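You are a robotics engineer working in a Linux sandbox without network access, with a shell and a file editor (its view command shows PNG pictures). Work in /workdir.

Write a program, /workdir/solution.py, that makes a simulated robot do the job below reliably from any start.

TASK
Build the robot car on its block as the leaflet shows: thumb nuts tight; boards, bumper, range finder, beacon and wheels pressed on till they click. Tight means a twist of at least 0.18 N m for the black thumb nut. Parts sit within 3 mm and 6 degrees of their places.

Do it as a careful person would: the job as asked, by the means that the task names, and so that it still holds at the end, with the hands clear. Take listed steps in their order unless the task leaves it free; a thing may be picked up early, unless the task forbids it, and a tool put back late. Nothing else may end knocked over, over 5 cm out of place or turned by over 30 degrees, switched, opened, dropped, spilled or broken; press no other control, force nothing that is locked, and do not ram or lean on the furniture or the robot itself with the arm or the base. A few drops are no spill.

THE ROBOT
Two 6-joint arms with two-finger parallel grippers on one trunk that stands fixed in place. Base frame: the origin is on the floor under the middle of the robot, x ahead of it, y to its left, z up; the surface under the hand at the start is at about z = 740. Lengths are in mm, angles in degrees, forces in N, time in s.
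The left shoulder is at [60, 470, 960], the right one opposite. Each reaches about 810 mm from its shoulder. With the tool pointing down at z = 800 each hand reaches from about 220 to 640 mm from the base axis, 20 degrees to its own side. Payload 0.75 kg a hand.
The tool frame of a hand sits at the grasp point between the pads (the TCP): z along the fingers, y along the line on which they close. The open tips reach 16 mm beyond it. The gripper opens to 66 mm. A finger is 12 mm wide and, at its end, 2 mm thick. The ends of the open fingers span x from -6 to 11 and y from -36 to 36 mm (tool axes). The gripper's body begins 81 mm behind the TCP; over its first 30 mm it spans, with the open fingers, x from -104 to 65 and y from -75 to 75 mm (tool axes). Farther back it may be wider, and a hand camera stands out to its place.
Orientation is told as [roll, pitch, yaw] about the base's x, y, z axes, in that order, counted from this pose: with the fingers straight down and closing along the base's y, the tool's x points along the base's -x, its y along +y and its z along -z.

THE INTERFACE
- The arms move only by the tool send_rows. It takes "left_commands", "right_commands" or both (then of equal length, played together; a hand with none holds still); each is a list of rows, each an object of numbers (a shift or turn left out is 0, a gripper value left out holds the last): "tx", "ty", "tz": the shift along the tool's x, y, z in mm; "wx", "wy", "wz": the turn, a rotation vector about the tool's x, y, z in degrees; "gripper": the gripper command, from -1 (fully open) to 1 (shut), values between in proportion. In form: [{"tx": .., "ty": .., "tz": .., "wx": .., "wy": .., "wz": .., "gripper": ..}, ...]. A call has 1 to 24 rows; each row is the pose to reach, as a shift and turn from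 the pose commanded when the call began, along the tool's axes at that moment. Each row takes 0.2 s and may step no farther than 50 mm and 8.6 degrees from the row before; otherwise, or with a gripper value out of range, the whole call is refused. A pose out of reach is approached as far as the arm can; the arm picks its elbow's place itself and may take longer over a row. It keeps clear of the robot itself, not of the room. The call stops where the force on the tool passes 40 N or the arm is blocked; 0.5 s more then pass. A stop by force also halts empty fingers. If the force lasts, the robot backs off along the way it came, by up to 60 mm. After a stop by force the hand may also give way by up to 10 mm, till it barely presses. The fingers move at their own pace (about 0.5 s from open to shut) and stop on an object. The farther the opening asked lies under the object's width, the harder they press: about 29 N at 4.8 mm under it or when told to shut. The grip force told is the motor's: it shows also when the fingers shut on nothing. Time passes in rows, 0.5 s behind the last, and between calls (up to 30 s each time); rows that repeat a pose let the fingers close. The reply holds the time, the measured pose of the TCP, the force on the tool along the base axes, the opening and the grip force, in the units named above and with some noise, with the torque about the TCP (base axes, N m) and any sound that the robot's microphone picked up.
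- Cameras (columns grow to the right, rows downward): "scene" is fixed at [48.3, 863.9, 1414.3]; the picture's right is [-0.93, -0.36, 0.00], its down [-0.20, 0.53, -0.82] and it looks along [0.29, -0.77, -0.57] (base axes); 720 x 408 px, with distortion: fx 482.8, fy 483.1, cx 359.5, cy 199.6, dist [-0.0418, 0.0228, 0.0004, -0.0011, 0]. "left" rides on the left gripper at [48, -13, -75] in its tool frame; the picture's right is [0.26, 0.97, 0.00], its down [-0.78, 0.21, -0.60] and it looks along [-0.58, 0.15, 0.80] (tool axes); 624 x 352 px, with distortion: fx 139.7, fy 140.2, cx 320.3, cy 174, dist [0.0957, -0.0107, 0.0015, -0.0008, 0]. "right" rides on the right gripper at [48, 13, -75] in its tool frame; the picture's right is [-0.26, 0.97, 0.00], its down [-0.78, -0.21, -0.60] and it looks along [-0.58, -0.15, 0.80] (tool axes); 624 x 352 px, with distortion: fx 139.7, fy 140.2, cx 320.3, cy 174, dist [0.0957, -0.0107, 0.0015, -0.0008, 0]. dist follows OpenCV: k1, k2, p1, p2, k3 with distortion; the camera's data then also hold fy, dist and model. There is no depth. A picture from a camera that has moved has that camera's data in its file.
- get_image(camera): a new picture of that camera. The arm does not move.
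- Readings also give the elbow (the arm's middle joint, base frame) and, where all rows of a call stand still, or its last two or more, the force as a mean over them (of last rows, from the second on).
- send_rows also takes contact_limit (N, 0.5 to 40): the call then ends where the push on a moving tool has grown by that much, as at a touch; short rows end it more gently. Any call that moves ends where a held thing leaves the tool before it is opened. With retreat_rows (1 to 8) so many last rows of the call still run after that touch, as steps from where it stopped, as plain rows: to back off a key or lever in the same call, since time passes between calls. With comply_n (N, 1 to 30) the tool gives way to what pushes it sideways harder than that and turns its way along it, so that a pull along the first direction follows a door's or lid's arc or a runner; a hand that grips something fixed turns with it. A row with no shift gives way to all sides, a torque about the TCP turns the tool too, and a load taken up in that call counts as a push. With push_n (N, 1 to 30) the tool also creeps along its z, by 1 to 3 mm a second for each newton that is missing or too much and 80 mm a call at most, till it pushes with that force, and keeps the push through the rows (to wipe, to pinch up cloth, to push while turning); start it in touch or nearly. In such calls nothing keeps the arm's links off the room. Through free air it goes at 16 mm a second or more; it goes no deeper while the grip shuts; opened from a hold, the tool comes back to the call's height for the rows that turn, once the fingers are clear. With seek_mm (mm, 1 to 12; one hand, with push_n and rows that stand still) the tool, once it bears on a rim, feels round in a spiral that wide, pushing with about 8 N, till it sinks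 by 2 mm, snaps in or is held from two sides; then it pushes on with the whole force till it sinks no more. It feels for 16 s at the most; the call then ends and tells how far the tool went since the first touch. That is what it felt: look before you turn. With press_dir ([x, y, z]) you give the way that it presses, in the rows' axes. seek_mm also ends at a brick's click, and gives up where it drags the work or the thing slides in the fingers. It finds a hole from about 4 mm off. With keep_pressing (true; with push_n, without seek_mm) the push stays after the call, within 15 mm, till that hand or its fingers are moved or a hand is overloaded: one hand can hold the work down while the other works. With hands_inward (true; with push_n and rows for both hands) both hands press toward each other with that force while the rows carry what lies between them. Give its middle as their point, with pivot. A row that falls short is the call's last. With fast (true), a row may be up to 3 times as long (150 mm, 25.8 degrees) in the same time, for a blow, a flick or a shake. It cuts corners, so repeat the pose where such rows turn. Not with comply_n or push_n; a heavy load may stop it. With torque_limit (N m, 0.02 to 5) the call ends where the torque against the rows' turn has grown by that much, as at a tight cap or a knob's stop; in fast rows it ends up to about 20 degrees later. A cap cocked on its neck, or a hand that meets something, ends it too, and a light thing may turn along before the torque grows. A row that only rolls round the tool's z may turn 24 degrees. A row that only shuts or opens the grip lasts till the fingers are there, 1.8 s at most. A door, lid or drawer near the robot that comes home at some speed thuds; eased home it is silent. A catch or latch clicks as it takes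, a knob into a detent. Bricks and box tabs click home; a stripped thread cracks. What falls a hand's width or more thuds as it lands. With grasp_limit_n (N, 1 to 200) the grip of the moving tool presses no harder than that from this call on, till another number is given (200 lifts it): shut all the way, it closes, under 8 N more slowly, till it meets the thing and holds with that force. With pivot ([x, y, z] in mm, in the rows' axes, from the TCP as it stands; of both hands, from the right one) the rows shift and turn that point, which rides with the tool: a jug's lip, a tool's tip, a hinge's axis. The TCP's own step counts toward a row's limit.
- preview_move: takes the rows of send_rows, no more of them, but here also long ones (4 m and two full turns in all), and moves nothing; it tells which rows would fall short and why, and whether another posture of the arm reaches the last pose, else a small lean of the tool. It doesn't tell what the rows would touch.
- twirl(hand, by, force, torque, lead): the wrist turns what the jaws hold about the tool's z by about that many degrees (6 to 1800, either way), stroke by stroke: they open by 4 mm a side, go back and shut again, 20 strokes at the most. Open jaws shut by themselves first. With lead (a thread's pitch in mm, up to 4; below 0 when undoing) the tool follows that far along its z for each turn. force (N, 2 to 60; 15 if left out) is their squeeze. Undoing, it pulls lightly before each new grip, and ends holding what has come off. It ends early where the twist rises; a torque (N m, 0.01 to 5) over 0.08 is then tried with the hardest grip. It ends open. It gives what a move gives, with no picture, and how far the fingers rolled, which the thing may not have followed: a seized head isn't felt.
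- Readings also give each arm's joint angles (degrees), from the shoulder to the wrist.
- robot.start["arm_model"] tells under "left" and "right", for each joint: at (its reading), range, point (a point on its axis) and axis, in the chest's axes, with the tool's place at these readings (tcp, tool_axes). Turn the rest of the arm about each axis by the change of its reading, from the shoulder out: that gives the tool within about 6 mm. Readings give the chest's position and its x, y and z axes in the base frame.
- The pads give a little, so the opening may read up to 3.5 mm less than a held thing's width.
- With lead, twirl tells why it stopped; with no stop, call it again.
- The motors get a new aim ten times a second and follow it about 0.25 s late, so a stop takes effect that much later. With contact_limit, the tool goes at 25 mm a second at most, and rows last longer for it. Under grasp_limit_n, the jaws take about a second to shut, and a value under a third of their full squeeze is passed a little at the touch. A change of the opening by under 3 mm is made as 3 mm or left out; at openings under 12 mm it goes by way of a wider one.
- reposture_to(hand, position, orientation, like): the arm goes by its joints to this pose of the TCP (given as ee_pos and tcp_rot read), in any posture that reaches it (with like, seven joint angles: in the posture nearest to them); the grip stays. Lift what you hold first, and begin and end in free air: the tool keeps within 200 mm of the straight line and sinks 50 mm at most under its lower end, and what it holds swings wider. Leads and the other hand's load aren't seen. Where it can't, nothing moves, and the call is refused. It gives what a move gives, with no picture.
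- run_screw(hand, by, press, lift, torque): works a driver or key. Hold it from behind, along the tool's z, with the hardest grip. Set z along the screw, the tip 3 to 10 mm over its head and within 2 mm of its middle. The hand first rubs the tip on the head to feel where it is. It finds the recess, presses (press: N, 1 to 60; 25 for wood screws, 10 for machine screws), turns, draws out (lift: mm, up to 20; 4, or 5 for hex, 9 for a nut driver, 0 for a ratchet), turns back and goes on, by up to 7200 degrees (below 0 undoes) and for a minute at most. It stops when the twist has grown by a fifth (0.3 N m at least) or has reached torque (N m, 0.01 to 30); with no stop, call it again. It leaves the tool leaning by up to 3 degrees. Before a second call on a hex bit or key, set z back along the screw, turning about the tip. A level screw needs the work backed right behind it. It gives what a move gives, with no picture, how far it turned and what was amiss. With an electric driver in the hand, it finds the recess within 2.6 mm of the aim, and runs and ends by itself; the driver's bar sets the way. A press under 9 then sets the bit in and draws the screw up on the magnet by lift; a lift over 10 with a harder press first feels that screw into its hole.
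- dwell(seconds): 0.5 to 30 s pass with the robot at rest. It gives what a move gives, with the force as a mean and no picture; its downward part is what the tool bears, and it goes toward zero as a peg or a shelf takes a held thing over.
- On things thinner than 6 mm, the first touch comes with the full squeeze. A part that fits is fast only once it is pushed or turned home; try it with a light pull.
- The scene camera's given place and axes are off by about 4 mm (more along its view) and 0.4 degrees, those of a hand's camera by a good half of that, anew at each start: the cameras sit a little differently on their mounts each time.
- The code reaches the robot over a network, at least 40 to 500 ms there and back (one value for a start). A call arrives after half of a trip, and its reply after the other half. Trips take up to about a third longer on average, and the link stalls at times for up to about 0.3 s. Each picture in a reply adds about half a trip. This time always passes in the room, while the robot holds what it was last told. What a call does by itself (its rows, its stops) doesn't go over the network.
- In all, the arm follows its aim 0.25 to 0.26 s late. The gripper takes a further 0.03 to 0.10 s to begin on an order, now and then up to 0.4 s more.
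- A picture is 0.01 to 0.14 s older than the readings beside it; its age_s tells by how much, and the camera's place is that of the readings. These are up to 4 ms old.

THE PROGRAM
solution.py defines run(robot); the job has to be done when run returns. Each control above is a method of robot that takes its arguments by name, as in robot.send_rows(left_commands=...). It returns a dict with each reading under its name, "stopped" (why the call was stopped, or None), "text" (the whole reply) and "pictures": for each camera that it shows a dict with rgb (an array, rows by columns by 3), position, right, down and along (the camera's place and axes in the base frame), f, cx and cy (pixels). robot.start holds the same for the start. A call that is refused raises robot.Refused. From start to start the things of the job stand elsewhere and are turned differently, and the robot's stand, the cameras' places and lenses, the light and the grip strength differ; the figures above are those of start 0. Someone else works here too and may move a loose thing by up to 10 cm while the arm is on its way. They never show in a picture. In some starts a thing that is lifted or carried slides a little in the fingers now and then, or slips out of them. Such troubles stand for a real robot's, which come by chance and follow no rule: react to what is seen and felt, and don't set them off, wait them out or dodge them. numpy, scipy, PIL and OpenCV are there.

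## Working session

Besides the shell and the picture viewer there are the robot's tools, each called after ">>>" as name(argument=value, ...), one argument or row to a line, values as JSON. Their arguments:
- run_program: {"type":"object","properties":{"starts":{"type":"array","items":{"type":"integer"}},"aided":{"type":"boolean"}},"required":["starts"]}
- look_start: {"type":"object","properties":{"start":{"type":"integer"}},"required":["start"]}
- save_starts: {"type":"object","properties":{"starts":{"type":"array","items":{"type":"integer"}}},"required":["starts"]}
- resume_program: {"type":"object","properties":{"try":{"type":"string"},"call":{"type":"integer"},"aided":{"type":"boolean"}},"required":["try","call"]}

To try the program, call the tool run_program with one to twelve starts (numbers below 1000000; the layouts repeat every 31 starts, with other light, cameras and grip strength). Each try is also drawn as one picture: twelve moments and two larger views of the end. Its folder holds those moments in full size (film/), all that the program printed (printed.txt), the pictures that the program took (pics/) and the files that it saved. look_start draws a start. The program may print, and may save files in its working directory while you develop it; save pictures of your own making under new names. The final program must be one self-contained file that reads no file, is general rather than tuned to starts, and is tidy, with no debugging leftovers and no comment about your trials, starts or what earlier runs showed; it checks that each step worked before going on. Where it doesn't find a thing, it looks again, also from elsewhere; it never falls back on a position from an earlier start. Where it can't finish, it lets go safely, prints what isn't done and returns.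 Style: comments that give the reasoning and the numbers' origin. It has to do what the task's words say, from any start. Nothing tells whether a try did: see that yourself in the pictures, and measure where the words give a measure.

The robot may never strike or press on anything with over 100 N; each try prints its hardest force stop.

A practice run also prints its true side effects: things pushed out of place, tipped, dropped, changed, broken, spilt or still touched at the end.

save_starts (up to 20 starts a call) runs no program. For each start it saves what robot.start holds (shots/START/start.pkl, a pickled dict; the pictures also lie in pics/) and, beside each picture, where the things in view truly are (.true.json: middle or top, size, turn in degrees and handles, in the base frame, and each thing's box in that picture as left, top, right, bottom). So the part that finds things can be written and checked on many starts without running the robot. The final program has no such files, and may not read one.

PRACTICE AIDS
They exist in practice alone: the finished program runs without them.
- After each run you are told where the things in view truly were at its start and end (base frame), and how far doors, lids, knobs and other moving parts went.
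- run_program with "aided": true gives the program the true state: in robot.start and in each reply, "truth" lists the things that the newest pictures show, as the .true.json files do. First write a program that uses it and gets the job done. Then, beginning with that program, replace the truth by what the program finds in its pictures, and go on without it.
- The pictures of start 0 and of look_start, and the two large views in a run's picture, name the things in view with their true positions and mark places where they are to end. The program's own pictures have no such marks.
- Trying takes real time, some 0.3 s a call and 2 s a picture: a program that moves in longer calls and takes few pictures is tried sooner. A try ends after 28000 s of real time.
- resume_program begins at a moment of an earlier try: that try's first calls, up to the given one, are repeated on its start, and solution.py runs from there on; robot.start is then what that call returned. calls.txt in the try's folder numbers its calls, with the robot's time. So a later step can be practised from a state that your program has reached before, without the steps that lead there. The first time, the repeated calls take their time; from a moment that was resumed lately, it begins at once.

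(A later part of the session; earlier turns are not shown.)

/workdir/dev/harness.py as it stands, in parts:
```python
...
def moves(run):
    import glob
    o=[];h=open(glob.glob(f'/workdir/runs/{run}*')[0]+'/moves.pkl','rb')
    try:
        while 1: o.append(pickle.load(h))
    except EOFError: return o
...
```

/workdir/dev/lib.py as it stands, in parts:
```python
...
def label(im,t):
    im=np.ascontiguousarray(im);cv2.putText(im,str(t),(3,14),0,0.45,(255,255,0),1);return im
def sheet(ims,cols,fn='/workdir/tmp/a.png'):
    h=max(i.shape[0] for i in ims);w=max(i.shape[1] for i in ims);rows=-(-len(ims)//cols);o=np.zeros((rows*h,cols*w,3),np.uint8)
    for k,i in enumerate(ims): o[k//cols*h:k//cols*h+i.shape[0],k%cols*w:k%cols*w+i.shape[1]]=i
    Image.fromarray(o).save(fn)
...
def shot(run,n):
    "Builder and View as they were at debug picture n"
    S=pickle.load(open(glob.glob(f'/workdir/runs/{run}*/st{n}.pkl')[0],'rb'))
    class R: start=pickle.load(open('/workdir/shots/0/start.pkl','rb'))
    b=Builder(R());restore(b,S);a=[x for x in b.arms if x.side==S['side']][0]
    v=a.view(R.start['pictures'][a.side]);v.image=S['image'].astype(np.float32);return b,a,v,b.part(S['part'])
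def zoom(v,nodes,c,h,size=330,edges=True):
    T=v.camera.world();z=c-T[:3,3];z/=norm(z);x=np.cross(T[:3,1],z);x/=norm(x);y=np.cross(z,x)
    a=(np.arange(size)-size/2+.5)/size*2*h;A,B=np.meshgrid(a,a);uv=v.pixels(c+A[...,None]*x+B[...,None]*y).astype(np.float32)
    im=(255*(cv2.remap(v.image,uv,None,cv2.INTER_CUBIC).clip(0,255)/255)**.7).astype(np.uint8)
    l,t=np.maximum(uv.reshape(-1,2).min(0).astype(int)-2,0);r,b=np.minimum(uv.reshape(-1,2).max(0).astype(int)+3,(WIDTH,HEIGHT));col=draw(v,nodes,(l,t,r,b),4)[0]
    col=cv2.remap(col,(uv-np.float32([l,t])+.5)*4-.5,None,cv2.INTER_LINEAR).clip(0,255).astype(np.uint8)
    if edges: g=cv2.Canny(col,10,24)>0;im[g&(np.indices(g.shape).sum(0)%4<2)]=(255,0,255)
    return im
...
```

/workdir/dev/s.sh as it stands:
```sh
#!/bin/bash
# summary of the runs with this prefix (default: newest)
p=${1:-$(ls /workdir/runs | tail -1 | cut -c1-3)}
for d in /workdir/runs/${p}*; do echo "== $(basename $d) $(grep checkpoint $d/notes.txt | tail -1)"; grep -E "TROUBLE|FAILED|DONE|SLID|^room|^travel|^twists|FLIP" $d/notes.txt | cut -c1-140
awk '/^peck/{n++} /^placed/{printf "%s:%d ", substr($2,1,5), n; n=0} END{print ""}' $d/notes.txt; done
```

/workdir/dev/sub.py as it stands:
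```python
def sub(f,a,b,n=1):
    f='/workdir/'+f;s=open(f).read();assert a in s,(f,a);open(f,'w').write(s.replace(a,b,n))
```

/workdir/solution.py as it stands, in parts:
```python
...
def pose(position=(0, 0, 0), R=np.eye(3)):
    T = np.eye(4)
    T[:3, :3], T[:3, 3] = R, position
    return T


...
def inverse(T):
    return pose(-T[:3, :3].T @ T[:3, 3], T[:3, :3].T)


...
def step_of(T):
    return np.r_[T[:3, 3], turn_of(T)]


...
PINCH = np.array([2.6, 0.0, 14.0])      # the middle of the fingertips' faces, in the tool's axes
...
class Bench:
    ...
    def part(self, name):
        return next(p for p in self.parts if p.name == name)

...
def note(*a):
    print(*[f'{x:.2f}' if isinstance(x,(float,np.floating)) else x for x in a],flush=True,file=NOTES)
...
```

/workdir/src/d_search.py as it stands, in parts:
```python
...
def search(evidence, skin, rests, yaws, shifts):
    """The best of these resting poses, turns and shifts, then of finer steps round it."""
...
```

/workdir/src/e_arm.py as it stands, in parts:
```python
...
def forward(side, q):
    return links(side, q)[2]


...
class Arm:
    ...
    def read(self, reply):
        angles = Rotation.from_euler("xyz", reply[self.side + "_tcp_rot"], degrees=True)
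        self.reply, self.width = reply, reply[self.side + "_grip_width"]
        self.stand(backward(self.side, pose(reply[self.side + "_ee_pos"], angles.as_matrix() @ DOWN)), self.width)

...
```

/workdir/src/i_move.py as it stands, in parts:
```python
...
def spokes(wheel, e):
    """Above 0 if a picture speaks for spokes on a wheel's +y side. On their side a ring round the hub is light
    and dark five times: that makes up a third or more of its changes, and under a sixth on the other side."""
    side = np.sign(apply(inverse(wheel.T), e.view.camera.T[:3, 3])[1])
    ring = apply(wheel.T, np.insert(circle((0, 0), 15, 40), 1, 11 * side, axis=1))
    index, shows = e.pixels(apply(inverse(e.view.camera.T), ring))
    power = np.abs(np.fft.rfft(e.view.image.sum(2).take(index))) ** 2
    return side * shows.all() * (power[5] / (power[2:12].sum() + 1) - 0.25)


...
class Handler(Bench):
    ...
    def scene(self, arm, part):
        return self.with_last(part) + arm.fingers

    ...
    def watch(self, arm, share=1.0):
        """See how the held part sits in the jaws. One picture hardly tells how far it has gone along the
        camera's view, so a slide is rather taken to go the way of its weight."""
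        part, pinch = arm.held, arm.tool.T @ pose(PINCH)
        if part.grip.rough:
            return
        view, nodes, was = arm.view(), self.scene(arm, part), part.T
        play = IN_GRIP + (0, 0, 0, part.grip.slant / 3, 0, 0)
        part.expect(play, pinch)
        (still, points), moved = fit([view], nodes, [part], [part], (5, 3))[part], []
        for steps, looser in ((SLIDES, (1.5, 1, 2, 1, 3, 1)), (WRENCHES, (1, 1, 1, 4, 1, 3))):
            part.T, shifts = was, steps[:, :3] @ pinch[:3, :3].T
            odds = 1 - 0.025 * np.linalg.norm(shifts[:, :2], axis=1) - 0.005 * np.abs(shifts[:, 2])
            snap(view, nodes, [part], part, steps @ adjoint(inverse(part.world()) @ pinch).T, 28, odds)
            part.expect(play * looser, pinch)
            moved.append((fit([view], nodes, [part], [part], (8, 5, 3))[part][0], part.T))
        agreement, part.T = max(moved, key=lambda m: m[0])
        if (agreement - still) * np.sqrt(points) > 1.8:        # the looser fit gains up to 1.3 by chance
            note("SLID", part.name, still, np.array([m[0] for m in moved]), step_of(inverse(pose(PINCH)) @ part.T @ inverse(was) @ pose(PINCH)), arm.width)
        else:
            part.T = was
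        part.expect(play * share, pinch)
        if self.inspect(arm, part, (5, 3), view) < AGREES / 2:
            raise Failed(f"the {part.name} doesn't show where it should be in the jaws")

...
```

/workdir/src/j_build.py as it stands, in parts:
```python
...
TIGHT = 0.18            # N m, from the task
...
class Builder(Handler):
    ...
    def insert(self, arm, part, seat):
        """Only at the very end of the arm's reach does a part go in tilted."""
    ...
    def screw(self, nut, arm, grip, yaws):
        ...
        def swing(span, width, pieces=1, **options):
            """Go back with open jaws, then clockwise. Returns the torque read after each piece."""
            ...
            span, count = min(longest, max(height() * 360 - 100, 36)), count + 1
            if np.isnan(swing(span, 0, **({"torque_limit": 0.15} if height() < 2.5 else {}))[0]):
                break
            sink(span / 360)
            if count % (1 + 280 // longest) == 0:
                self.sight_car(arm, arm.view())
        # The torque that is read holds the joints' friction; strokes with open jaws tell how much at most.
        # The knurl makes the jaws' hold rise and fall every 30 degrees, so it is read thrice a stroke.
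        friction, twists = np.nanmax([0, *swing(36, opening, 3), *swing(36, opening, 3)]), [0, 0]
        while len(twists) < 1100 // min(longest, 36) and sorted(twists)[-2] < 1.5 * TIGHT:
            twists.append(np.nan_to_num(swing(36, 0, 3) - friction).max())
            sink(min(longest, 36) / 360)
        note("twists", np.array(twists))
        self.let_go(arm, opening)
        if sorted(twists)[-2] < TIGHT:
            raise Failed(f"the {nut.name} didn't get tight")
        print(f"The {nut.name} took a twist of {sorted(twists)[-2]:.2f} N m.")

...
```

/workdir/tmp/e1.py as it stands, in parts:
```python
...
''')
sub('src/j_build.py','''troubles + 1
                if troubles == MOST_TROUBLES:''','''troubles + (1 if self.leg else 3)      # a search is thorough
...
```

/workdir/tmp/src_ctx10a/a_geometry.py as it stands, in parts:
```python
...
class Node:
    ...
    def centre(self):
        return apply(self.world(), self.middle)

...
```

>>> run_program(
  starts=[31,32,33,34,35],
)

```text
start 31: the program ran to its end; ended at 1683 s after 829 calls; force stops 0; side effects: none; picture: runs/056_start31/film.png
truly, at the start (base frame, mm): drive motor middle [639.0, 153.0, 751.0], turned 177.0 degrees; drive motor middle [642.0, -95.0, 751.0], turned 15.0 degrees; motor clamp middle [462.0, 391.0, 749.0], turned 33.0 degrees; cell pack middle [495.0, 210.0, 755.0], turned -124.0 degrees; short spacer middle [257.0, 252.0, 746.0], turned 70.0 degrees; long spacer middle [313.0, 29.0, 760.0], turned 120.0 degrees; car deck middle [513.0, -357.0, 771.0], turned -94.0 degrees; purple battery middle [457.0, 310.0, 763.0], turned -150.0 degrees; kit wheel middle [622.0, 246.0, 773.0], turned 86.0 degrees; kit wheel middle [579.0, -195.0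, 773.0], turned 79.0 degrees; driver board middle [492.0, 471.0, 755.0], turned -84.0 degrees; bumper middle [604.0, 332.0, 750.0], turned 68.0 degrees; black thumb nut middle [251.0, -74.0, 747.0], turned -42.0 degrees; black thumb nut middle [498.0, -38.0, 747.0], turned 72.0 degrees; kit breadboard middle [478.0, -125.0, 745.0], turned -87.0 degrees; controller board middle [468.0, -232.0, 750.0], turned -30.0 degrees
truly, at the end (base frame, mm): drive motor middle [569.0, 96.0, 795.0], turned 15.0 degrees; drive motor middle [569.0, 6.0, 795.0], turned 169.0 degrees; motor clamp middle [587.0, 51.0, 809.0], turned -90.0 degrees; cell pack middle [517.0, 51.0, 799.0], turned -90.0 degrees; long spacer middle [437.0, 50.0, 804.0], turned 143.0 degrees; car deck middle [512.0, 51.0, 834.0], turned -90.0 degrees; purple battery middle [614.0, 51.0, 850.0], turned -89.0 degrees; kit wheel middle [591.0, 120.0, 795.0], turned 179.0 degrees; kit wheel middle [590.0, -19.0, 795.0], turned -1.0 degrees; driver board middle [471.0, 51.0, 799.0], turned -90.0 degrees; bumper middle [408.0, 51.0, 794.0], turned -91.0 degrees; black thumb nut middle [437.0, 51.0, 835.0], turned -72.0 degrees; black thumb nut middle [587.0, 51.0, 834.0], turned -104.0 degrees; kit breadboard middle [476.0, 50.0, 832.0], turned -89.0 degrees; controller board middle [539.0, 50.0, 837.0], turned -90.0 degrees; range finder middle [408.0, 50.0, 842.0], turned -90.0 degrees
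The front nut took a twist of 0.39 N m.
The rear nut took a twist of 0.42 N m.
The car is built.

start 32: the program ran to its end; ended at 2268 s after 1019 calls; force stops 0; side effects: none; picture: runs/056_start32/film.png
truly, at the start (base frame, mm): drive motor middle [597.0, 78.0, 751.0], turned 173.0 degrees; drive motor middle [595.0, -166.0, 751.0], turned -10.0 degrees; motor clamp middle [421.0, 56.0, 749.0], turned -70.0 degrees; cell pack middle [320.0, 140.0, 755.0], turned 15.0 degrees; short spacer middle [264.0, 2.0, 746.0], turned 125.0 degrees; long spacer middle [532.0, -205.0, 760.0], turned 170.0 degrees; car deck middle [465.0, -426.0, 771.0], turned -91.0 degrees; purple battery middle [361.0, 229.0, 763.0], turned -107.0 degrees; kit wheel middle [592.0, 182.0, 773.0], turned 107.0 degrees; kit wheel middle [595.0, -281.0, 773.0], turned 76.0 degrees; driver board middle [504.0, 198.0, 755.0], turned 19.0 degrees; bumper middle [358.0, -141.0, 751.0], turned -128.0 degrees; black thumb nut middle [521.0, 74.0, 747.0], turned 122.0 degrees; black thumb nut middle [684.0, -313.0, 747.0], turned -119.0 degrees; kit breadboard middle [243.0, -217.0, 745.0], turned 14.0 degrees; controller board middle [503.0, -288.0, 750.0], turned -98.0 degrees
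truly, at the end (base frame, mm): drive motor middle [570.0, -5.0, 795.0], turned 15.0 degrees; drive motor middle [569.0, -95.0, 795.0], turned 167.0 degrees; motor clamp middle [587.0, -50.0, 809.0], turned -91.0 degrees; cell pack middle [517.0, -50.0, 799.0], turned 90.0 degrees; car deck middle [512.0, -50.0, 834.0], turned -90.0 degrees; purple battery middle [614.0, -50.0, 850.0], turned 90.0 degrees; kit wheel middle [591.0, 19.0, 795.0], turned 179.0 degrees; kit wheel middle [591.0, -120.0, 795.0], turned -180.0 degrees; driver board middle [471.0, -50.0, 799.0], turned -91.0 degrees; bumper middle [408.0, -49.0, 794.0], turned -90.0 degrees; black thumb nut middle [437.0, -50.0, 835.0], turned 47.0 degrees; black thumb nut middle [587.0, -50.0, 834.0], turned 76.0 degrees; kit breadboard middle [476.0, -50.0, 832.0], turned -90.0 degrees; controller board middle [539.0, -51.0, 837.0], turned -90.0 degrees; range finder middle [408.0, -49.0, 842.0], turned -91.0 degrees; beacon middle [437.0, -80.0, 844.0], turned -159.0 degrees
Trouble: the cell pack fell out of the jaws.
The front nut took a twist of 0.33 N m.
The rear nut took a twist of 0.28 N m.
Trouble: the range finder fell out of the jaws.
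Trouble: the right wheel fell out of the jaws.
Trouble: the jaws didn't get the right wheel.
The car is built.

start 33: the program ran to its end; ended at 1812 s after 834 calls; force stops 0; side effects: none; picture: runs/056_start33/film.png
truly, at the start (base frame, mm): drive motor middle [552.0, 239.0, 751.0], turned -161.0 degrees; drive motor middle [504.0, -138.0, 751.0], turned -9.0 degrees; motor clamp middle [423.0, 495.0, 749.0], turned -68.0 degrees; cell pack middle [469.0, 284.0, 755.0], turned 76.0 degrees; short spacer middle [423.0, -44.0, 746.0], turned -148.0 degrees; long spacer middle [336.0, -78.0, 760.0], turned 138.0 degrees; car deck middle [464.0, -319.0, 771.0], turned -87.0 degrees; purple battery middle [506.0, 408.0, 763.0], turned -33.0 degrees; kit wheel middle [697.0, 246.0, 773.0], turned 67.0 degrees; kit wheel middle [596.0, -137.0, 773.0], turned 88.0 degrees; driver board middle [532.0, 489.0, 755.0], turned -14.0 degrees; bumper middle [579.0, 343.0, 750.0], turned -127.0 degrees; black thumb nut middle [539.0, 138.0, 747.0], turned 4.0 degrees; black thumb nut middle [473.0, -42.0, 747.0], turned -145.0 degrees; kit breadboard middle [570.0, -201.0, 745.0], turned -178.0 degrees; controller board middle [412.0, -128.0, 750.0], turned -83.0 degrees
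truly, at the end (base frame, mm): drive motor middle [569.0, 95.0, 795.0], turned 16.0 degrees; drive motor middle [569.0, 5.0, 795.0], turned 167.0 degrees; motor clamp middle [586.0, 51.0, 809.0], turned -89.0 degrees; cell pack middle [516.0, 50.0, 799.0], turned 90.0 degrees; long spacer middle [437.0, 50.0, 804.0], turned 166.0 degrees; car deck middle [512.0, 51.0, 834.0], turned -90.0 degrees; purple battery middle [613.0, 51.0, 850.0], turned -90.0 degrees; kit wheel middle [591.0, 120.0, 795.0], turned 0.0 degrees; kit wheel middle [590.0, -19.0, 795.0], turned 180.0 degrees; driver board middle [471.0, 50.0, 799.0], turned -89.0 degrees; bumper middle [408.0, 50.0, 794.0], turned -91.0 degrees; black thumb nut middle [587.0, 50.0, 834.0], turned -47.0 degrees; black thumb nut middle [437.0, 50.0, 835.0], turned 133.0 degrees; kit breadboard middle [476.0, 51.0, 832.0], turned -90.0 degrees; controller board middle [539.0, 50.0, 837.0], turned -90.0 degrees; range finder middle [408.0, 51.0, 842.0], turned -90.0 degrees
The front nut took a twist of 0.39 N m.
The rear nut took a twist of 0.33 N m.
Trouble: the right wheel fell out of the jaws.
The car is built.

start 34: the program ran to its end; ended at 2046 s after 904 calls; force stops 0; side effects: none; picture: runs/056_start34/film.png
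truly, at the start (base frame, mm): drive motor middle [505.0, 70.0, 751.0], turned -155.0 degrees; drive motor middle [557.0, -218.0, 751.0], turned 9.0 degrees; motor clamp middle [380.0, 217.0, 749.0], turned 165.0 degrees; cell pack middle [481.0, 251.0, 755.0], turned 69.0 degrees; short spacer middle [560.0, -130.0, 746.0], turned -157.0 degrees; long spacer middle [503.0, 173.0, 760.0], turned -116.0 degrees; car deck middle [546.0, -458.0, 771.0], turned -66.0 degrees; purple battery middle [508.0, 345.0, 763.0], turned 5.0 degrees; kit wheel middle [658.0, 139.0, 773.0], turned 77.0 degrees; kit wheel middle [603.0, -292.0, 773.0], turned 123.0 degrees; driver board middle [596.0, 214.0, 755.0], turned -36.0 degrees; bumper middle [651.0, 312.0, 750.0], turned 18.0 degrees; black thumb nut middle [605.0, 36.0, 747.0], turned -139.0 degrees; black thumb nut middle [291.0, -42.0, 747.0], turned 111.0 degrees; kit breadboard middle [313.0, -138.0, 745.0], turned 83.0 degrees; controller board middle [458.0, -274.0, 750.0], turned -117.0 degrees
truly, at the end (base frame, mm): drive motor middle [570.0, -5.0, 795.0], turned 17.0 degrees; drive motor middle [569.0, -95.0, 795.0], turned 167.0 degrees; motor clamp middle [587.0, -50.0, 809.0], turned 90.0 degrees; cell pack middle [516.0, -50.0, 799.0], turned 90.0 degrees; long spacer middle [437.0, -50.0, 804.0], turned -161.0 degrees; car deck middle [512.0, -50.0, 834.0], turned -90.0 degrees; purple battery middle [613.0, -50.0, 850.0], turned -90.0 degrees; kit wheel middle [591.0, 19.0, 795.0], turned 179.0 degrees; kit wheel middle [590.0, -120.0, 795.0], turned 0.0 degrees; driver board middle [471.0, -50.0, 799.0], turned -91.0 degrees; bumper middle [408.0, -49.0, 794.0], turned -91.0 degrees; black thumb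 nut middle [437.0, -50.0, 835.0], turned 89.0 degrees; black thumb nut middle [587.0, -50.0, 834.0], turned -99.0 degrees; kit breadboard middle [476.0, -50.0, 832.0], turned -90.0 degrees; controller board middle [539.0, -51.0, 837.0], turned -90.0 degrees; range finder middle [408.0, -50.0, 842.0], turned -90.0 degrees
Trouble: the cell pack fell out of the jaws.
The front nut took a twist of 0.38 N m.
The rear nut took a twist of 0.28 N m.
The car is built.

start 35: the program ran to its end; ended at 2237 s after 894 calls; force stops 0; side effects: none; picture: runs/056_start35/film.png
truly, at the start (base frame, mm): drive motor middle [550.0, 125.0, 751.0], turned -154.0 degrees; drive motor middle [599.0, -192.0, 751.0], turned -1.0 degrees; motor clamp middle [527.0, 263.0, 749.0], turned -70.0 degrees; cell pack middle [229.0, 111.0, 755.0], turned 85.0 degrees; short spacer middle [305.0, 82.0, 746.0], turned -130.0 degrees; long spacer middle [431.0, -182.0, 760.0], turned 27.0 degrees; car deck middle [514.0, -429.0, 771.0], turned -92.0 degrees; purple battery middle [305.0, 323.0, 763.0], turned -142.0 degrees; kit wheel middle [487.0, 55.0, 773.0], turned 90.0 degrees; kit wheel middle [691.0, -242.0, 773.0], turned 91.0 degrees; driver board middle [494.0, 387.0, 755.0], turned 133.0 degrees; bumper middle [380.0, 87.0, 750.0], turned -92.0 degrees; black thumb nut middle [495.0, -144.0, 747.0], turned 128.0 degrees; black thumb nut middle [311.0, -299.0, 747.0], turned 150.0 degrees; kit breadboard middle [331.0, -158.0, 745.0], turned 135.0 degrees; controller board middle [497.0, -233.0, 750.0], turned 86.0 degrees
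truly, at the end (base frame, mm): drive motor middle [569.0, -5.0, 795.0], turned 17.0 degrees; drive motor middle [569.0, -95.0, 795.0], turned 166.0 degrees; motor clamp middle [586.0, -50.0, 809.0], turned -89.0 degrees; cell pack middle [516.0, -50.0, 799.0], turned 90.0 degrees; long spacer middle [436.0, -50.0, 804.0], turned -45.0 degrees; car deck middle [511.0, -50.0, 834.0], turned -90.0 degrees; purple battery middle [612.0, -49.0, 850.0], turned 90.0 degrees; kit wheel middle [591.0, 20.0, 795.0], turned 180.0 degrees; kit wheel middle [591.0, -119.0, 795.0], turned 180.0 degrees; driver board middle [471.0, -50.0, 799.0], turned -90.0 degrees; bumper middle [408.0, -49.0, 794.0], turned -91.0 degrees; black thumb nut middle [437.0, -50.0, 835.0], turned 85.0 degrees; black thumb nut middle [587.0, -50.0, 834.0], turned 116.0 degrees; kit breadboard middle [475.0, -50.0, 832.0], turned -89.0 degrees; controller board middle [538.0, -50.0, 838.0], turned -89.0 degrees; range finder middle [407.0, -50.0, 842.0], turned -90.0 degrees
The front nut took a twist of 0.38 N m.
Trouble: the jaws missed the rear nut.
The rear nut took a twist of 0.44 N m.
The car is built.
```

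```bash
cd /workdir; dev/s.sh 056 | cut -c1-120; for r in 32 33 34; do echo == $r; grep -E -B7 "^TROUBLE" runs/056_start$r/notes.txt | grep -v -E "^(glance|examine|there|--)" | cut -c1-125; done
```

```text
== 056_start31 == checkpoint 816 right wheel
travel left 0.09 9.76 [483. 475. 781.] [461.  53. 823.]
twists [0.   0.   0.03 0.01 0.02 0.08 0.24 0.49 0.39]
twists [ 0.    0.   -0.01  0.    0.03  0.04  0.11 -0.01  0.01 -0.03 -0.03  0.05  0.05 -0.03 -0.02  0.05 -0.01 -0.07  0.0
DONE
left:2 right:1 cell:2 motor:1 long:3 short:1 deck:1 front:1 front:0 rear:1 rear:0 batte:3 
== 056_start32 == checkpoint 1006 right wheel
SLID right motor 0.09 [0.47 0.41] [ 1.78  0.18  3.73  0.07 -0.33  0.34] 17.20
TROUBLE the cell pack fell out of the jaws
travel right 0.16 9.30 [322.  48. 779.] [461. -45. 824.]
twists [ 0.    0.    0.05 -0.04 -0.03  0.01  0.33  0.42]
twists [0.   0.   0.04 0.06 0.04 0.11 0.12 0.13 0.16 0.25 0.28 0.33]
FLIP -100.62
TROUBLE the range finder fell out of the jaws
TROUBLE the right wheel fell out of the jaws
travel right 0.40 3.07 [ 576. -155.  787.] [303. -62. 814.]
TROUBLE the jaws didn't get the right wheel
travel right 0.12 14.67 [284. -53. 825.] [ 583. -136.  834.]
DONE
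left:1 right:1 cell:1 motor:1 long:3 short:1 deck:1 front:2 front:0 rear:2 rear:0 batte:4 
== 056_start33 == checkpoint 821 right wheel
travel left 0.14 9.11 [533. 496. 781.] [473.  54. 823.]
SLID deck 0.37 [0.38 0.59] [ 0.81 -0.44  2.31 -3.96 -0.37  0.48] 21.80
twists [0.   0.   0.02 0.05 0.01 0.17 0.39 0.43]
twists [ 0.    0.    0.01  0.04  0.01 -0.02  0.12  0.14  0.16  0.19  0.33  0.37]
travel right 0.23 13.45 [339. -40. 836.] [579. -37. 835.]
TROUBLE the right wheel fell out of the jaws
travel right 0.26 12.84 [416. -27. 835.] [577. -37. 833.]
DONE
left:1 right:1 cell:1 motor:1 long:4 short:1 deck:1 front:1 front:0 rear:2 rear:0 batte:3 
== 056_start34 == checkpoint 891 right wheel
TROUBLE the cell pack fell out of the jaws
travel right 0.18 9.38 [312.  28. 783.] [471. -51. 824.]
SLID deck 0.47 [0.57 0.57] [ 0.86  0.16  1.39  1.29 -0.22 -0.34] 21.60
travel left 0.22 9.66 [599.  40. 783.] [436. -45. 878.]
twists [0.   0.   0.02 0.03 0.04 0.06 0.2  0.38 0.39]
SLID rear nut 0.15 [0.61 0.25] [-1.72 -0.03  2.94 -0.06 14.58  0.08] 24.80
twists [ 0.    0.    0.02  0.02 -0.01  0.01  0.04  0.05  0.06  0.09  0.17  0.18  0.28  0.37]
FLIP -44.58
travel right 0.24 13.96 [569. -49. 901.] [ 350. -131.  795.]
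DONE
left:1 right:1 cell:2 motor:6 long:3 short:1 deck:1 front:1 front:0 rear:5 rear:0 batte:3 
== 056_start35 == checkpoint 881 right wheel
travel right 0.18 9.40 [261.  13. 780.] [466. -46. 823.]
twists [0.   0.   0.02 0.04 0.   0.06 0.17 0.5  0.38]
TROUBLE the jaws missed the rear nut
twists [ 0.    0.    0.02 -0.01  0.03 -0.02  0.02  0.02  0.03  0.06  0.02  0.05  0.06  0.07  0.04  0.11  0.22  0.44  0.4
FLIP -36.61
DONE
left:1 right:1 cell:1 motor:2 long:3 short:1 deck:1 front:1 front:0 rear:1 rear:0 batte:3 
== 32
== checkpoint 88 right motor
leg cell pack left 7.43 True lean [42, 42] [ 0.  0. 17.] slant 0 
  #91 see 0.57/228 block 0.30 tool [-0.4 0.1 -0.1 -0.0 0.0 -0.1] part [0.1 -0.5 -0.0 -0.0 0.0 -0.4]
  #93 see 0.50/292 block 0.51 tool [-0.3 0.1 -0.2 -0.0 0.0 -0.0] part [-0.1 0.0 -0.1 -0.0 -0.0 0.2]
gripping cell pack [-0.1   0.99  0.94]
width 30.20 29.60
TROUBLE the cell pack fell out of the jaws
leg range finder right 9.67 False lean [42, 48] [ 2.   0.  18.2] slant 0 
  #745 see 0.34/119 block 0.44 tool [-0.0 0.3 0.1 -0.1 -0.0 -0.1] part [-0.0 -0.4 -0.0 0.1 0.0 0.0]
  #747 see 0.36/124 block 0.46 tool [0.1 0.1 0.0 -0.0 0.0 -0.1] part [-0.0 -0.1 -0.2 0.1 0.0 0.0]
gripping range finder [ 0.16 -0.43  0.47]
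width 43.90 44.80
  #754 see 0.54/139 block 0.43 tool [0.1 0.3 0.1 -0.0 -0.0 -0.1] part [0.5 0.1 -0.5 0.6 -0.4 0.4]
TROUBLE the range finder fell out of the jaws
leg right wheel right 4.53 True lean [18, 30] [ 0.  0. 27.] slant 0 
  #875 see 0.89/101 block 0.34 tool [-0.0 -0.0 -0.0 0.0 -0.0 0.0] part [0.0 -0.0 -0.0 -0.0 -0.0 -0.0]
  #877 see 0.88/112 block 0.00 tool [0.0 -0.0 0.0 0.0 0.0 -0.0] part [0.1 0.2 0.1 0.0 0.0 -0.1]
gripping right wheel [ 0.63 -0.13 -0.1 ]
width 25.60 25.40
  #882 see 0.83/133 block 0.00 tool [0.0 0.0 0.0 0.0 0.0 0.0] part [-0.0 -0.2 0.1 -0.2 0.1 0.1]
TROUBLE the right wheel fell out of the jaws
  #925 see 0.07/143 range 0.17 tool [0.3 -0.1 0.7 0.0 -0.0 -0.0] part [-1.6 -2.3 -0.0 -0.0 -0.0 -0.5]
leg right wheel right 4.29 True lean [6, 30] [ 0.  0. 27.] slant 0 
  #927 see 0.14/136 deck 0.54 tool [0.2 0.1 0.6 0.0 -0.0 0.1] part [0.4 -0.3 0.3 -2.5 0.0 3.4]
  #929 see 0.12/130 range 0.50 tool [-0.1 0.2 0.2 0.0 -0.0 0.0] part [0.0 -1.3 0.0 -0.6 -0.0 0.9]
gripping right wheel [-0.39  0.73  0.27]
width 0.00 25.40
TROUBLE the jaws didn't get the right wheel
== 33
  #762 see 0.72/98 block 0.46 tool [-0.2 -0.4 -0.2 0.0 -0.1 0.0] part [0.2 -0.4 0.1 -0.0 0.0 -0.0]
  #764 see 0.76/109 block 0.54 tool [0.1 -0.0 -0.0 -0.0 -0.0 -0.0] part [0.0 0.0 -0.1 -0.1 -0.0 0.1]
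gripping right wheel [ 0.38 -0.    0.06]
width 26.00 25.54
  #770 see 0.78/106 range 0.51 tool [-0.0 -0.1 0.0 -0.0 -0.0 0.0] part [0.4 -0.5 0.1 0.2 -0.6 0.4]
travel right 0.23 13.45 [339. -40. 836.] [579. -37. 835.]
TROUBLE the right wheel fell out of the jaws
== 34
leg cell pack left 6.84 True lean [42, 42] [ 0.  0. 17.] slant 0 
  #91 see 0.46/232 block 0.00 tool [0.0 -0.0 -0.0 -0.0 -0.0 -0.0] part [0.1 0.0 -0.0 0.0 0.0 0.2]
  #93 see 0.39/292 block 0.00 tool [-0.0 0.1 0.1 0.0 -0.0 -0.0] part [-0.2 -0.0 0.0 0.0 -0.0 -0.1]
gripping cell pack [-0.01 -0.77  0.54]
width 30.20 29.60
  #100 see 0.39/318 block 0.00 tool [0.0 0.0 0.0 0.0 0.0 0.0] part [0.2 -0.7 -0.0 1.4 0.1 -0.4]
TROUBLE the cell pack fell out of the jaws
```

```bash
cd /workdir && cat > tmp/t11.py <<'E'
exec(open('dev/lib.py').read())
import sys
for d in sorted(sum((glob.glob(f'runs/{r}*') for r in sys.argv[1:]),[])):
    run=d[5:];M=moves(run)
    for k,m in enumerate(M):
        if m['stopped'] and 'left the tool' in m['stopped']:
            row=int(re.search(r'row (\d+)',m['stopped'])[1])
            p=lambda q:forward(m['side'],q)[:3,3].round()
            print(run,m['n'],m['held'],f"row {row}/{len(m['aims'])}",'from',p(m['q0']),'at',p(m['q']),'to',p(m['aims'][-1]),'F',m['F'],'lean',round(np.degrees(np.arccos(-forward(m['side'],m['q'])[2,2]))))
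E
python tmp/t11.py 047 048 049 050 053 056
```

```text
047_start2 909 left wheel row 11/11 from [571. 121. 833.] at [555.  81. 858.] to [531.  42. 866.] F [-2.3, 2.1, -1.3] lean 34
047_start7 238 long spacer row 5/9 from [461.  77. 802.] at [460.  13. 886.] to [440. -43. 904.] F [-1.3, 2.8, -1.8] lean 30
049_start10 648 controller board row 5/6 from [ 496. -320.  753.] at [ 495. -321.  775.] to [ 501. -319.  790.] F [-3.0, -0.2, -2.0] lean 22
049_start11 184 driver board row 5/5 from [266.  22. 757.] at [266.  22. 777.] to [270.  31. 802.] F [1.0, 1.8, -0.9] lean 1
049_start11 231 long spacer row 9/23 from [ 367. -166.  800.] at [ 402. -115.  887.] to [430. -47. 903.] F [1.9, 2.1, -2.1] lean 5
050_start14 326 cell pack row 4/22 from [365. 228. 791.] at [390. 203. 834.] to [510.  73. 901.] F [2.4, -1.9, -2.0] lean 16
053_start11 60 left motor row 6/6 from [615.  98. 761.] at [614.  99. 780.] to [620.  94. 811.] F [2.2, -1.1, -2.3] lean 45
053_start11 925 left wheel row 5/7 from [587.  52. 828.] at [571.  17. 844.] to [512. -53. 871.] F [-3.3, 3.5, -0.7] lean 52
053_start14 253 deck row 4/20 from [285.   7. 784.] at [284.  12. 848.] to [410.  60. 883.] F [-1.4, 3.4, -3.6] lean 5
056_start32 102 cell pack row 6/6 from [333. 140. 767.] at [333. 143. 790.] to [338. 139. 804.] F [-7.2, 4.2, 0.6] lean 43
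056_start32 756 range finder row 5/37 from [ 482. -215.  785.] at [ 469. -217.  862.] to [292. -39. 805.] F [6.2, 2.9, -6.0] lean 46
056_start32 884 right wheel row 6/7 from [ 604. -286.  833.] at [ 592. -149.  833.] to [ 597. -140.  845.] F [11.1, 7.6, -0.7] lean 28
056_start33 772 right wheel row 8/16 from [341. -48. 834.] at [466. -46. 866.] to [586. -41. 845.] F [-0.9, -0.9, -1.3] lean 22
056_start34 102 cell pack row 10/15 from [490. 264. 787.] at [537.  35. 870.] to [524. -43. 852.] F [0.2, -0.5, -2.9] lean 42
```

```bash
cd /workdir && sed -n '/checkpoint.*left wheel/,$p' runs/056_start32/notes.txt | grep -v -E "^(glance|examine)" | sed -n 8,50p | cut -c1-135; python - <<'E'
exec(open('dev/lib.py').read())
ims=[]
for n in (915,919,925,927):
    try:
        b,a,v,p=shot('056_start32',n)
        ims.append(label(zoom(v,b.scene(a,p),p.centre(),70,300,True),n))
    except Exception as e: print(n,e)
sheet(ims,4)
E
```

```text
width 25.60 25.40
  #882 see 0.83/133 block 0.00 tool [0.0 0.0 0.0 0.0 0.0 0.0] part [-0.0 -0.2 0.1 -0.2 0.1 0.1]
TROUBLE the right wheel fell out of the jaws
lies right wheel True [ 585. -137.  753.] [ 0. -1. -0.] 0.46
spokes [0.71 0.71]
leg right wheel right 12.82 False lean [36, 54] [ 0.  0. 15.] slant 0 
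there? right wheel 0.38 else 0.52 0.24 1.14 0.05
  #911 see 0.40/162 block 0.45 tool [-0.1 -0.2 -0.7 -0.0 -0.1 -0.1] part [-0.2 -0.0 -0.4 -0.0 1.1 0.0]
  #913 see 0.35/188 block 0.42 tool [0.3 -0.2 -0.1 0.0 -0.0 -0.0] part [-0.0 0.0 -0.0 -0.0 -0.1 0.0]
gripping right wheel [-0.68 -0.47 -0.51]
width 61.80 61.50
  #917 see 0.42/198 block 0.43 tool [-0.1 0.1 -0.2 -0.0 -0.0 -0.0] part [0.2 -0.8 -1.1 -0.9 -0.1 -0.1]
travel right 0.40 3.07 [ 576. -155.  787.] [303. -62. 814.]
  #920 see 0.13/160 range 0.26 tool [0.4 -0.7 -0.5 0.1 0.1 -0.0] part [0.2 1.0 0.2 1.9 -0.1 0.0]
  #925 see 0.07/143 range 0.17 tool [0.3 -0.1 0.7 0.0 -0.0 -0.0] part [-1.6 -2.3 -0.0 -0.0 -0.0 -0.5]
leg right wheel right 4.29 True lean [6, 30] [ 0.  0. 27.] slant 0 
there? right wheel 0.10 else 0.35 0.11 5.86 84.30
  #927 see 0.14/136 deck 0.54 tool [0.2 0.1 0.6 0.0 -0.0 0.1] part [0.4 -0.3 0.3 -2.5 0.0 3.4]
  #929 see 0.12/130 range 0.50 tool [-0.1 0.2 0.2 0.0 -0.0 0.0] part [0.0 -1.3 0.0 -0.6 -0.0 0.9]
gripping right wheel [-0.39  0.73  0.27]
width 0.00 25.40
TROUBLE the jaws didn't get the right wheel
lies right wheel True [300. -50. 753.] [-0. -1. -0.] 0.34
spokes [-0.21 -0.08]
leg right wheel right 13.00 False lean [36, 54] [ 0.  0. 15.] slant 0 
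there? right wheel 0.52 else 0.46 0.52 0.03 0.00
  #964 see 0.43/166 block 0.47 tool [0.2 0.5 -0.3 0.1 0.1 -0.0] part [-0.2 0.2 0.9 0.1 -0.8 0.0]
  #966 see 0.43/189 block 0.44 tool [0.1 -0.0 0.4 -0.0 0.0 0.0] part [-0.1 0.1 -0.1 0.0 -0.4 -0.0]
gripping right wheel [0.39 0.85 0.53]
width 61.40 61.50
  #972 see 0.45/200 block 0.46 tool [0.2 -0.3 0.6 0.0 -0.1 -0.0] part [0.1 0.1 -0.2 0.1 -0.0 0.0]
  #975 see 0.68/169 range 0.26 tool [0.3 -0.5 -0.4 0.1 0.1 -0.0] part [0.0 -0.2 0.1 0.1 -0.1 -0.2]
  #980 see 0.60/145 range 0.27 tool [-0.1 0.2 0.9 0.0 0.0 -0.0] part [-7.0 -1.8 -0.0 0.0 0.0 -0.6]
leg right wheel right 4.48 True lean [6, 30] [ 0.  0. 27.] slant 0 
there? right wheel 0.73 else 0.63 0.74 0.03 0.05
  #983 see 0.72/109 block 0.00 tool [-0.0 0.0 0.1 0.0 -0.0 0.0] part [-0.1 0.0 -0.0 0.2 0.0 -0.1]
  #985 see 0.62/130 block 0.00 tool [0.0 0.0 -0.0 -0.0 0.0 0.0] part [0.1 -0.1 0.1 -0.0 0.0 0.0]
gripping right wheel [ 1.11 -0.09 -0.25]
width 25.50 25.40
  #990 see 0.66/150 block 0.04 tool [0.0 0.0 -0.0 -0.0 0.0 0.0] part [-1.0 -0.2 0.2 -0.1 1.6 0.3]
travel right 0.12 14.67 [284. -53. 825.] [ 583. -136.  834.]
  #993 see 0.67/136 contr 0.39 tool [-0.0 -1.1 -0.8 -0.1 0.0 -0.0] part [0.4 0.3 -0.1 0.2 -0.6 -0.2]
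  #995 see 0.71/133 contr 0.35 tool [-0.1 0.1 -0.3 -0.0 0.0 -0.0] part [0.1 0.0 -0.1 0.0 -0.1 -0.1]
915 list index out of range
919 list index out of range
```

```bash
cd /workdir && grep -B14 -A12 "jaws missed" runs/056_start35/notes.txt | cut -c1-150
```

```text
44 None 2.94 24.40 [0.16] [-0.3   0.15 -0.34]
44 None 2.82 24.80 [0.26] [1.45 0.34 0.15]
44 None 2.70 24.60 [0.21] [ 1.11  0.29 -1.02]
44 None 2.58 24.40 [0.19] [0.58 0.68 0.39]
44 None 2.46 24.80 [0.21] [ 0.47  0.46 -0.65]
44 None 2.33 24.40 [0.25] [ 0.31  0.45 -0.07]
44 None 2.21 24.40 [0.21] [0.32 0.39 0.29]
44 None 2.09 24.60 [0.24] [ 0.83 -0.72 -1.95]
44 None 1.97 24.60 [0.22] [1.06 0.72 0.87]
44 None 1.84 24.40 [0.22] [ 1.12 -0.85 -2.26]
44 None 1.72 24.60 [0.22] [-0.    0.23 -0.07]
44 None 1.60 24.60 [0.21] [ 0.91 -0.9  -2.2 ]
44 None 1.48 24.40 [0.22] [2.39 0.07 2.78]
44 None 1.36 0.00 [0.22] [ -7.72   4.9  -11.35]
TROUBLE the jaws missed the rear nut
stroke right 42.00 -324 -368 1.36
44 None 1.36 24.60 [0.19] [-0.73 -0.55 -1.55]
44 None 1.23 24.60 [0.24] [1.03 0.39 0.51]
44 None 1.11 24.10 [0.2] [ 1.42 -0.89 -2.01]
44 None 0.99 24.60 [0.18] [ 0.25  0.18 -0.71]
44 None 0.87 24.40 [0.23] [-0.16  0.69 -0.05]
44 stopped in row 12 (right hand): the torque grew by the amount asked; t 0.74 24.80 [nan] [ 0.15  0.58 -2.02]
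36 None 0.74 31.70 [0.15 0.14 0.19] [-1.25  1.74 -0.97]
36 None 0.74 31.70 [0.11 0.18 0.18] [-2.14  1.85 -0.96]
36 None 0.74 24.40 [0.15 0.2  0.21] [-2.43  0.88 -1.82]
36 None 0.64 24.10 [0.12 0.18 0.15] [-2.83 -0.08 -1.6 ]
36 None 0.54 24.40 [0.12 0.19 0.22] [-1.63  0.21  0.84]
```

```bash
cd /workdir && python - <<'E'
import sys,re;sys.path.insert(0,'dev')
from sub import sub
sub('src/i_move.py','''        if (agreement - still) * np.sqrt(points) > 1.8:        # the looser fit gains up to 1.3 by chance
            note("SLID", part.name, still, np.array([m[0] for m in moved]), step_of(inverse(pose(PINCH)) @ part.T @ inverse(was) @ pose(PINCH)), arm.width)
        else:
            part.T = was
''','''        if (agreement - still) * np.sqrt(points) <= 1.8:       # the looser fit gains up to 1.3 by chance
            part.T = was
        note("SLID", part.name, still, np.array([m[0] for m in moved]), step_of(inverse(pose(PINCH)) @ part.T @ inverse(was) @ pose(PINCH)), arm.width) if part.T is not was else None
''')
sub('src/i_move.py',"that makes up a third or more of its changes, and under a sixth on the other side.","that makes up over half of its changes, and under a fifth on the other side.")
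sub('src/i_move.py',"+ 1) - 0.25)","+ 1) - 0.35)")
sub('src/j_build.py',"*swing(36, opening, 3)]), [0, 0]","*swing(36, opening, 3)]), [0, 0, 0]")
sub('src/j_build.py',"and sorted(twists)[-2] < 1.5 * TIGHT","and sorted(twists)[-3] < 1.5 * TIGHT")
E
python dev/final.py
```

```text
2474 lines
long 244 123 return [box(xs, (-half, half), (-20, 0), WOOD) for xs, half 
long 282 122 fins = [((tips, spine), (y - 0.55, y + 0.55)) for y in np.li
long 940 122 under, beside, along = (np.stack(v, -1) for v in ((cw * cp, 
long 1352 121 pinches(X, 22.4, grid([0], (0, 12, -12, 24, -24), (5.5, 7)))
long 1355 121 + fetches(X, 17.5, *grid([-2], (28, -28, 42, -42), [13])) + 
long 1453 124 snap(view, arm.fingers, arm.fingers, arm.camera, grid(evenly
long 1542 126 at = [((shifts[:, None] + apply(flat(0, 0, 0, yaw), p) - cel
long 1783 125 worth = np.where(least > 8, np.minimum(least, 40) - 0.15 * n
long 1812 126 for grip in sorted((g for g in nut.grips if g.T[2, 2] < -0.5
long 1884 121 share, lift = np.interp(t, (waits[0], 1 - waits[1]), (0, 1))
long 1913 122 return min(clearance(obstacles, apply(arm.true_pose(q), poin
long 2271 121 self.let_go(arm, part.grip.opening if roomy else min(part.gr
unused def on_level
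unused in calibrate score
unused in glance agreement
unused in glance before
unused in find_leaflet agreement
unused in find_all score
unused in still_there score
unused global RED
undefined set()
```

```bash
cd /workdir && cat dev/final.py && python dev/final.py && wc -l src/*.py && ls runs | tail -12
```

```text
"""python dev/final.py: src/* without the dev lines -> solution.py, with checks for unused names and long lines."""
import ast,glob,re,collections
s=''.join(open(f).read() for f in sorted(glob.glob('/workdir/src/*.py')))
s=re.sub(r'\bP\((-?[\d.]+)\)',r'\1',s)
lines=s.split('\n');drop=set()
for n in ast.walk(ast.parse(s)):
    if isinstance(n,ast.Expr):
        v=n.value.body if isinstance(n.value,ast.IfExp) else n.value
        if isinstance(v,ast.Call) and getattr(v.func,'id','') in('note','debug','checkpoint'): drop|=set(range(n.lineno-1,n.end_lineno))
for k,l in enumerate(lines):
    if l.endswith('# dev'):
        drop.add(k)
        if l.lstrip().startswith('def '): drop.add(k-1)
s='\n'.join(l for k,l in enumerate(lines) if k not in drop)
tree=ast.parse(s);open('/workdir/solution.py','w').write(s);print(len(s.splitlines()),'lines')
for k,l in enumerate(s.split('\n'),1):
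    if len(l)>120: print('long',k,len(l),l.strip()[:60])
loads=collections.Counter(n.id for n in ast.walk(tree) if isinstance(n,ast.Name) and isinstance(n.ctx,ast.Load))
attrs=collections.Counter(n.attr for n in ast.walk(tree) if isinstance(n,ast.Attribute) and isinstance(n.ctx,ast.Load))
for n in ast.walk(tree):
    if isinstance(n,(ast.FunctionDef,ast.ClassDef)) and not loads[n.name]+attrs[n.name] and n.name not in('run','__init__'): print('unused def',n.name)
    if isinstance(n,ast.Attribute) and isinstance(n.ctx,ast.Store) and not attrs[n.attr]: print('unused attr',n.attr)
    if isinstance(n,ast.FunctionDef):
        used={m.id for m in ast.walk(n) if isinstance(m,ast.Name) and isinstance(m.ctx,ast.Load)}
        names={m.id for m in ast.walk(n) if isinstance(m,ast.Name) and isinstance(m.ctx,ast.Store)}|{a.arg for a in n.args.args}
        for x in names-used-{'_','self'}: print('unused in',n.name,x)
for n in tree.body:
    if isinstance(n,ast.Assign):
        for m in ast.walk(n.targets[0]):
            if isinstance(m,ast.Name) and not loads[m.id]: print('unused global',m.id)
import builtins
known={m.id for m in ast.walk(tree) if isinstance(m,ast.Name) and isinstance(m.ctx,ast.Store)}|{a.arg for a in ast.walk(tree) if isinstance(a,ast.arg)}|{n.name for n in ast.walk(tree) if isinstance(n,(ast.FunctionDef,ast.ClassDef,ast.ExceptHandler))}|{(a.asname or a.name) for a in ast.walk(tree) if isinstance(a,ast.alias)}|set(dir(builtins))
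print('undefined',set(loads)-known)
2474 lines
long 244 123 return [box(xs, (-half, half), (-20, 0), WOOD) for xs, half 
long 282 122 fins = [((tips, spine), (y - 0.55, y + 0.55)) for y in np.li
long 940 122 under, beside, along = (np.stack(v, -1) for v in ((cw * cp, 
long 1352 121 pinches(X, 22.4, grid([0], (0, 12, -12, 24, -24), (5.5, 7)))
long 1355 121 + fetches(X, 17.5, *grid([-2], (28, -28, 42, -42), [13])) + 
long 1453 124 snap(view, arm.fingers, arm.fingers, arm.camera, grid(evenly
long 1542 126 at = [((shifts[:, None] + apply(flat(0, 0, 0, yaw), p) - cel
long 1783 125 worth = np.where(least > 8, np.minimum(least, 40) - 0.15 * n
long 1812 126 for grip in sorted((g for g in nut.grips if g.T[2, 2] < -0.5
long 1884 121 share, lift = np.interp(t, (waits[0], 1 - waits[1]), (0, 1))
long 1913 122 return min(clearance(obstacles, apply(arm.true_pose(q), poin
long 2271 121 self.let_go(arm, part.grip.opening if roomy else min(part.gr
unused def on_level
unused in calibrate score
unused in glance before
unused in glance agreement
unused in find_leaflet agreement
unused in find_all score
unused in still_there score
unused global RED
undefined set()
   162 src/a_geometry.py
   225 src/b_models.py
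   278 src/c_vision.py
   222 src/d_search.py
   299 src/e_arm.py
   193 src/f_kit.py
   223 src/g_bench.py
   229 src/h_plan.py
   337 src/i_move.py
   342 src/j_build.py
  2510 total
053_start11
053_start14
053_start15
054_start11
054_start13
054_start6
055_start15
056_start31
056_start32
056_start33
056_start34
056_start35
```

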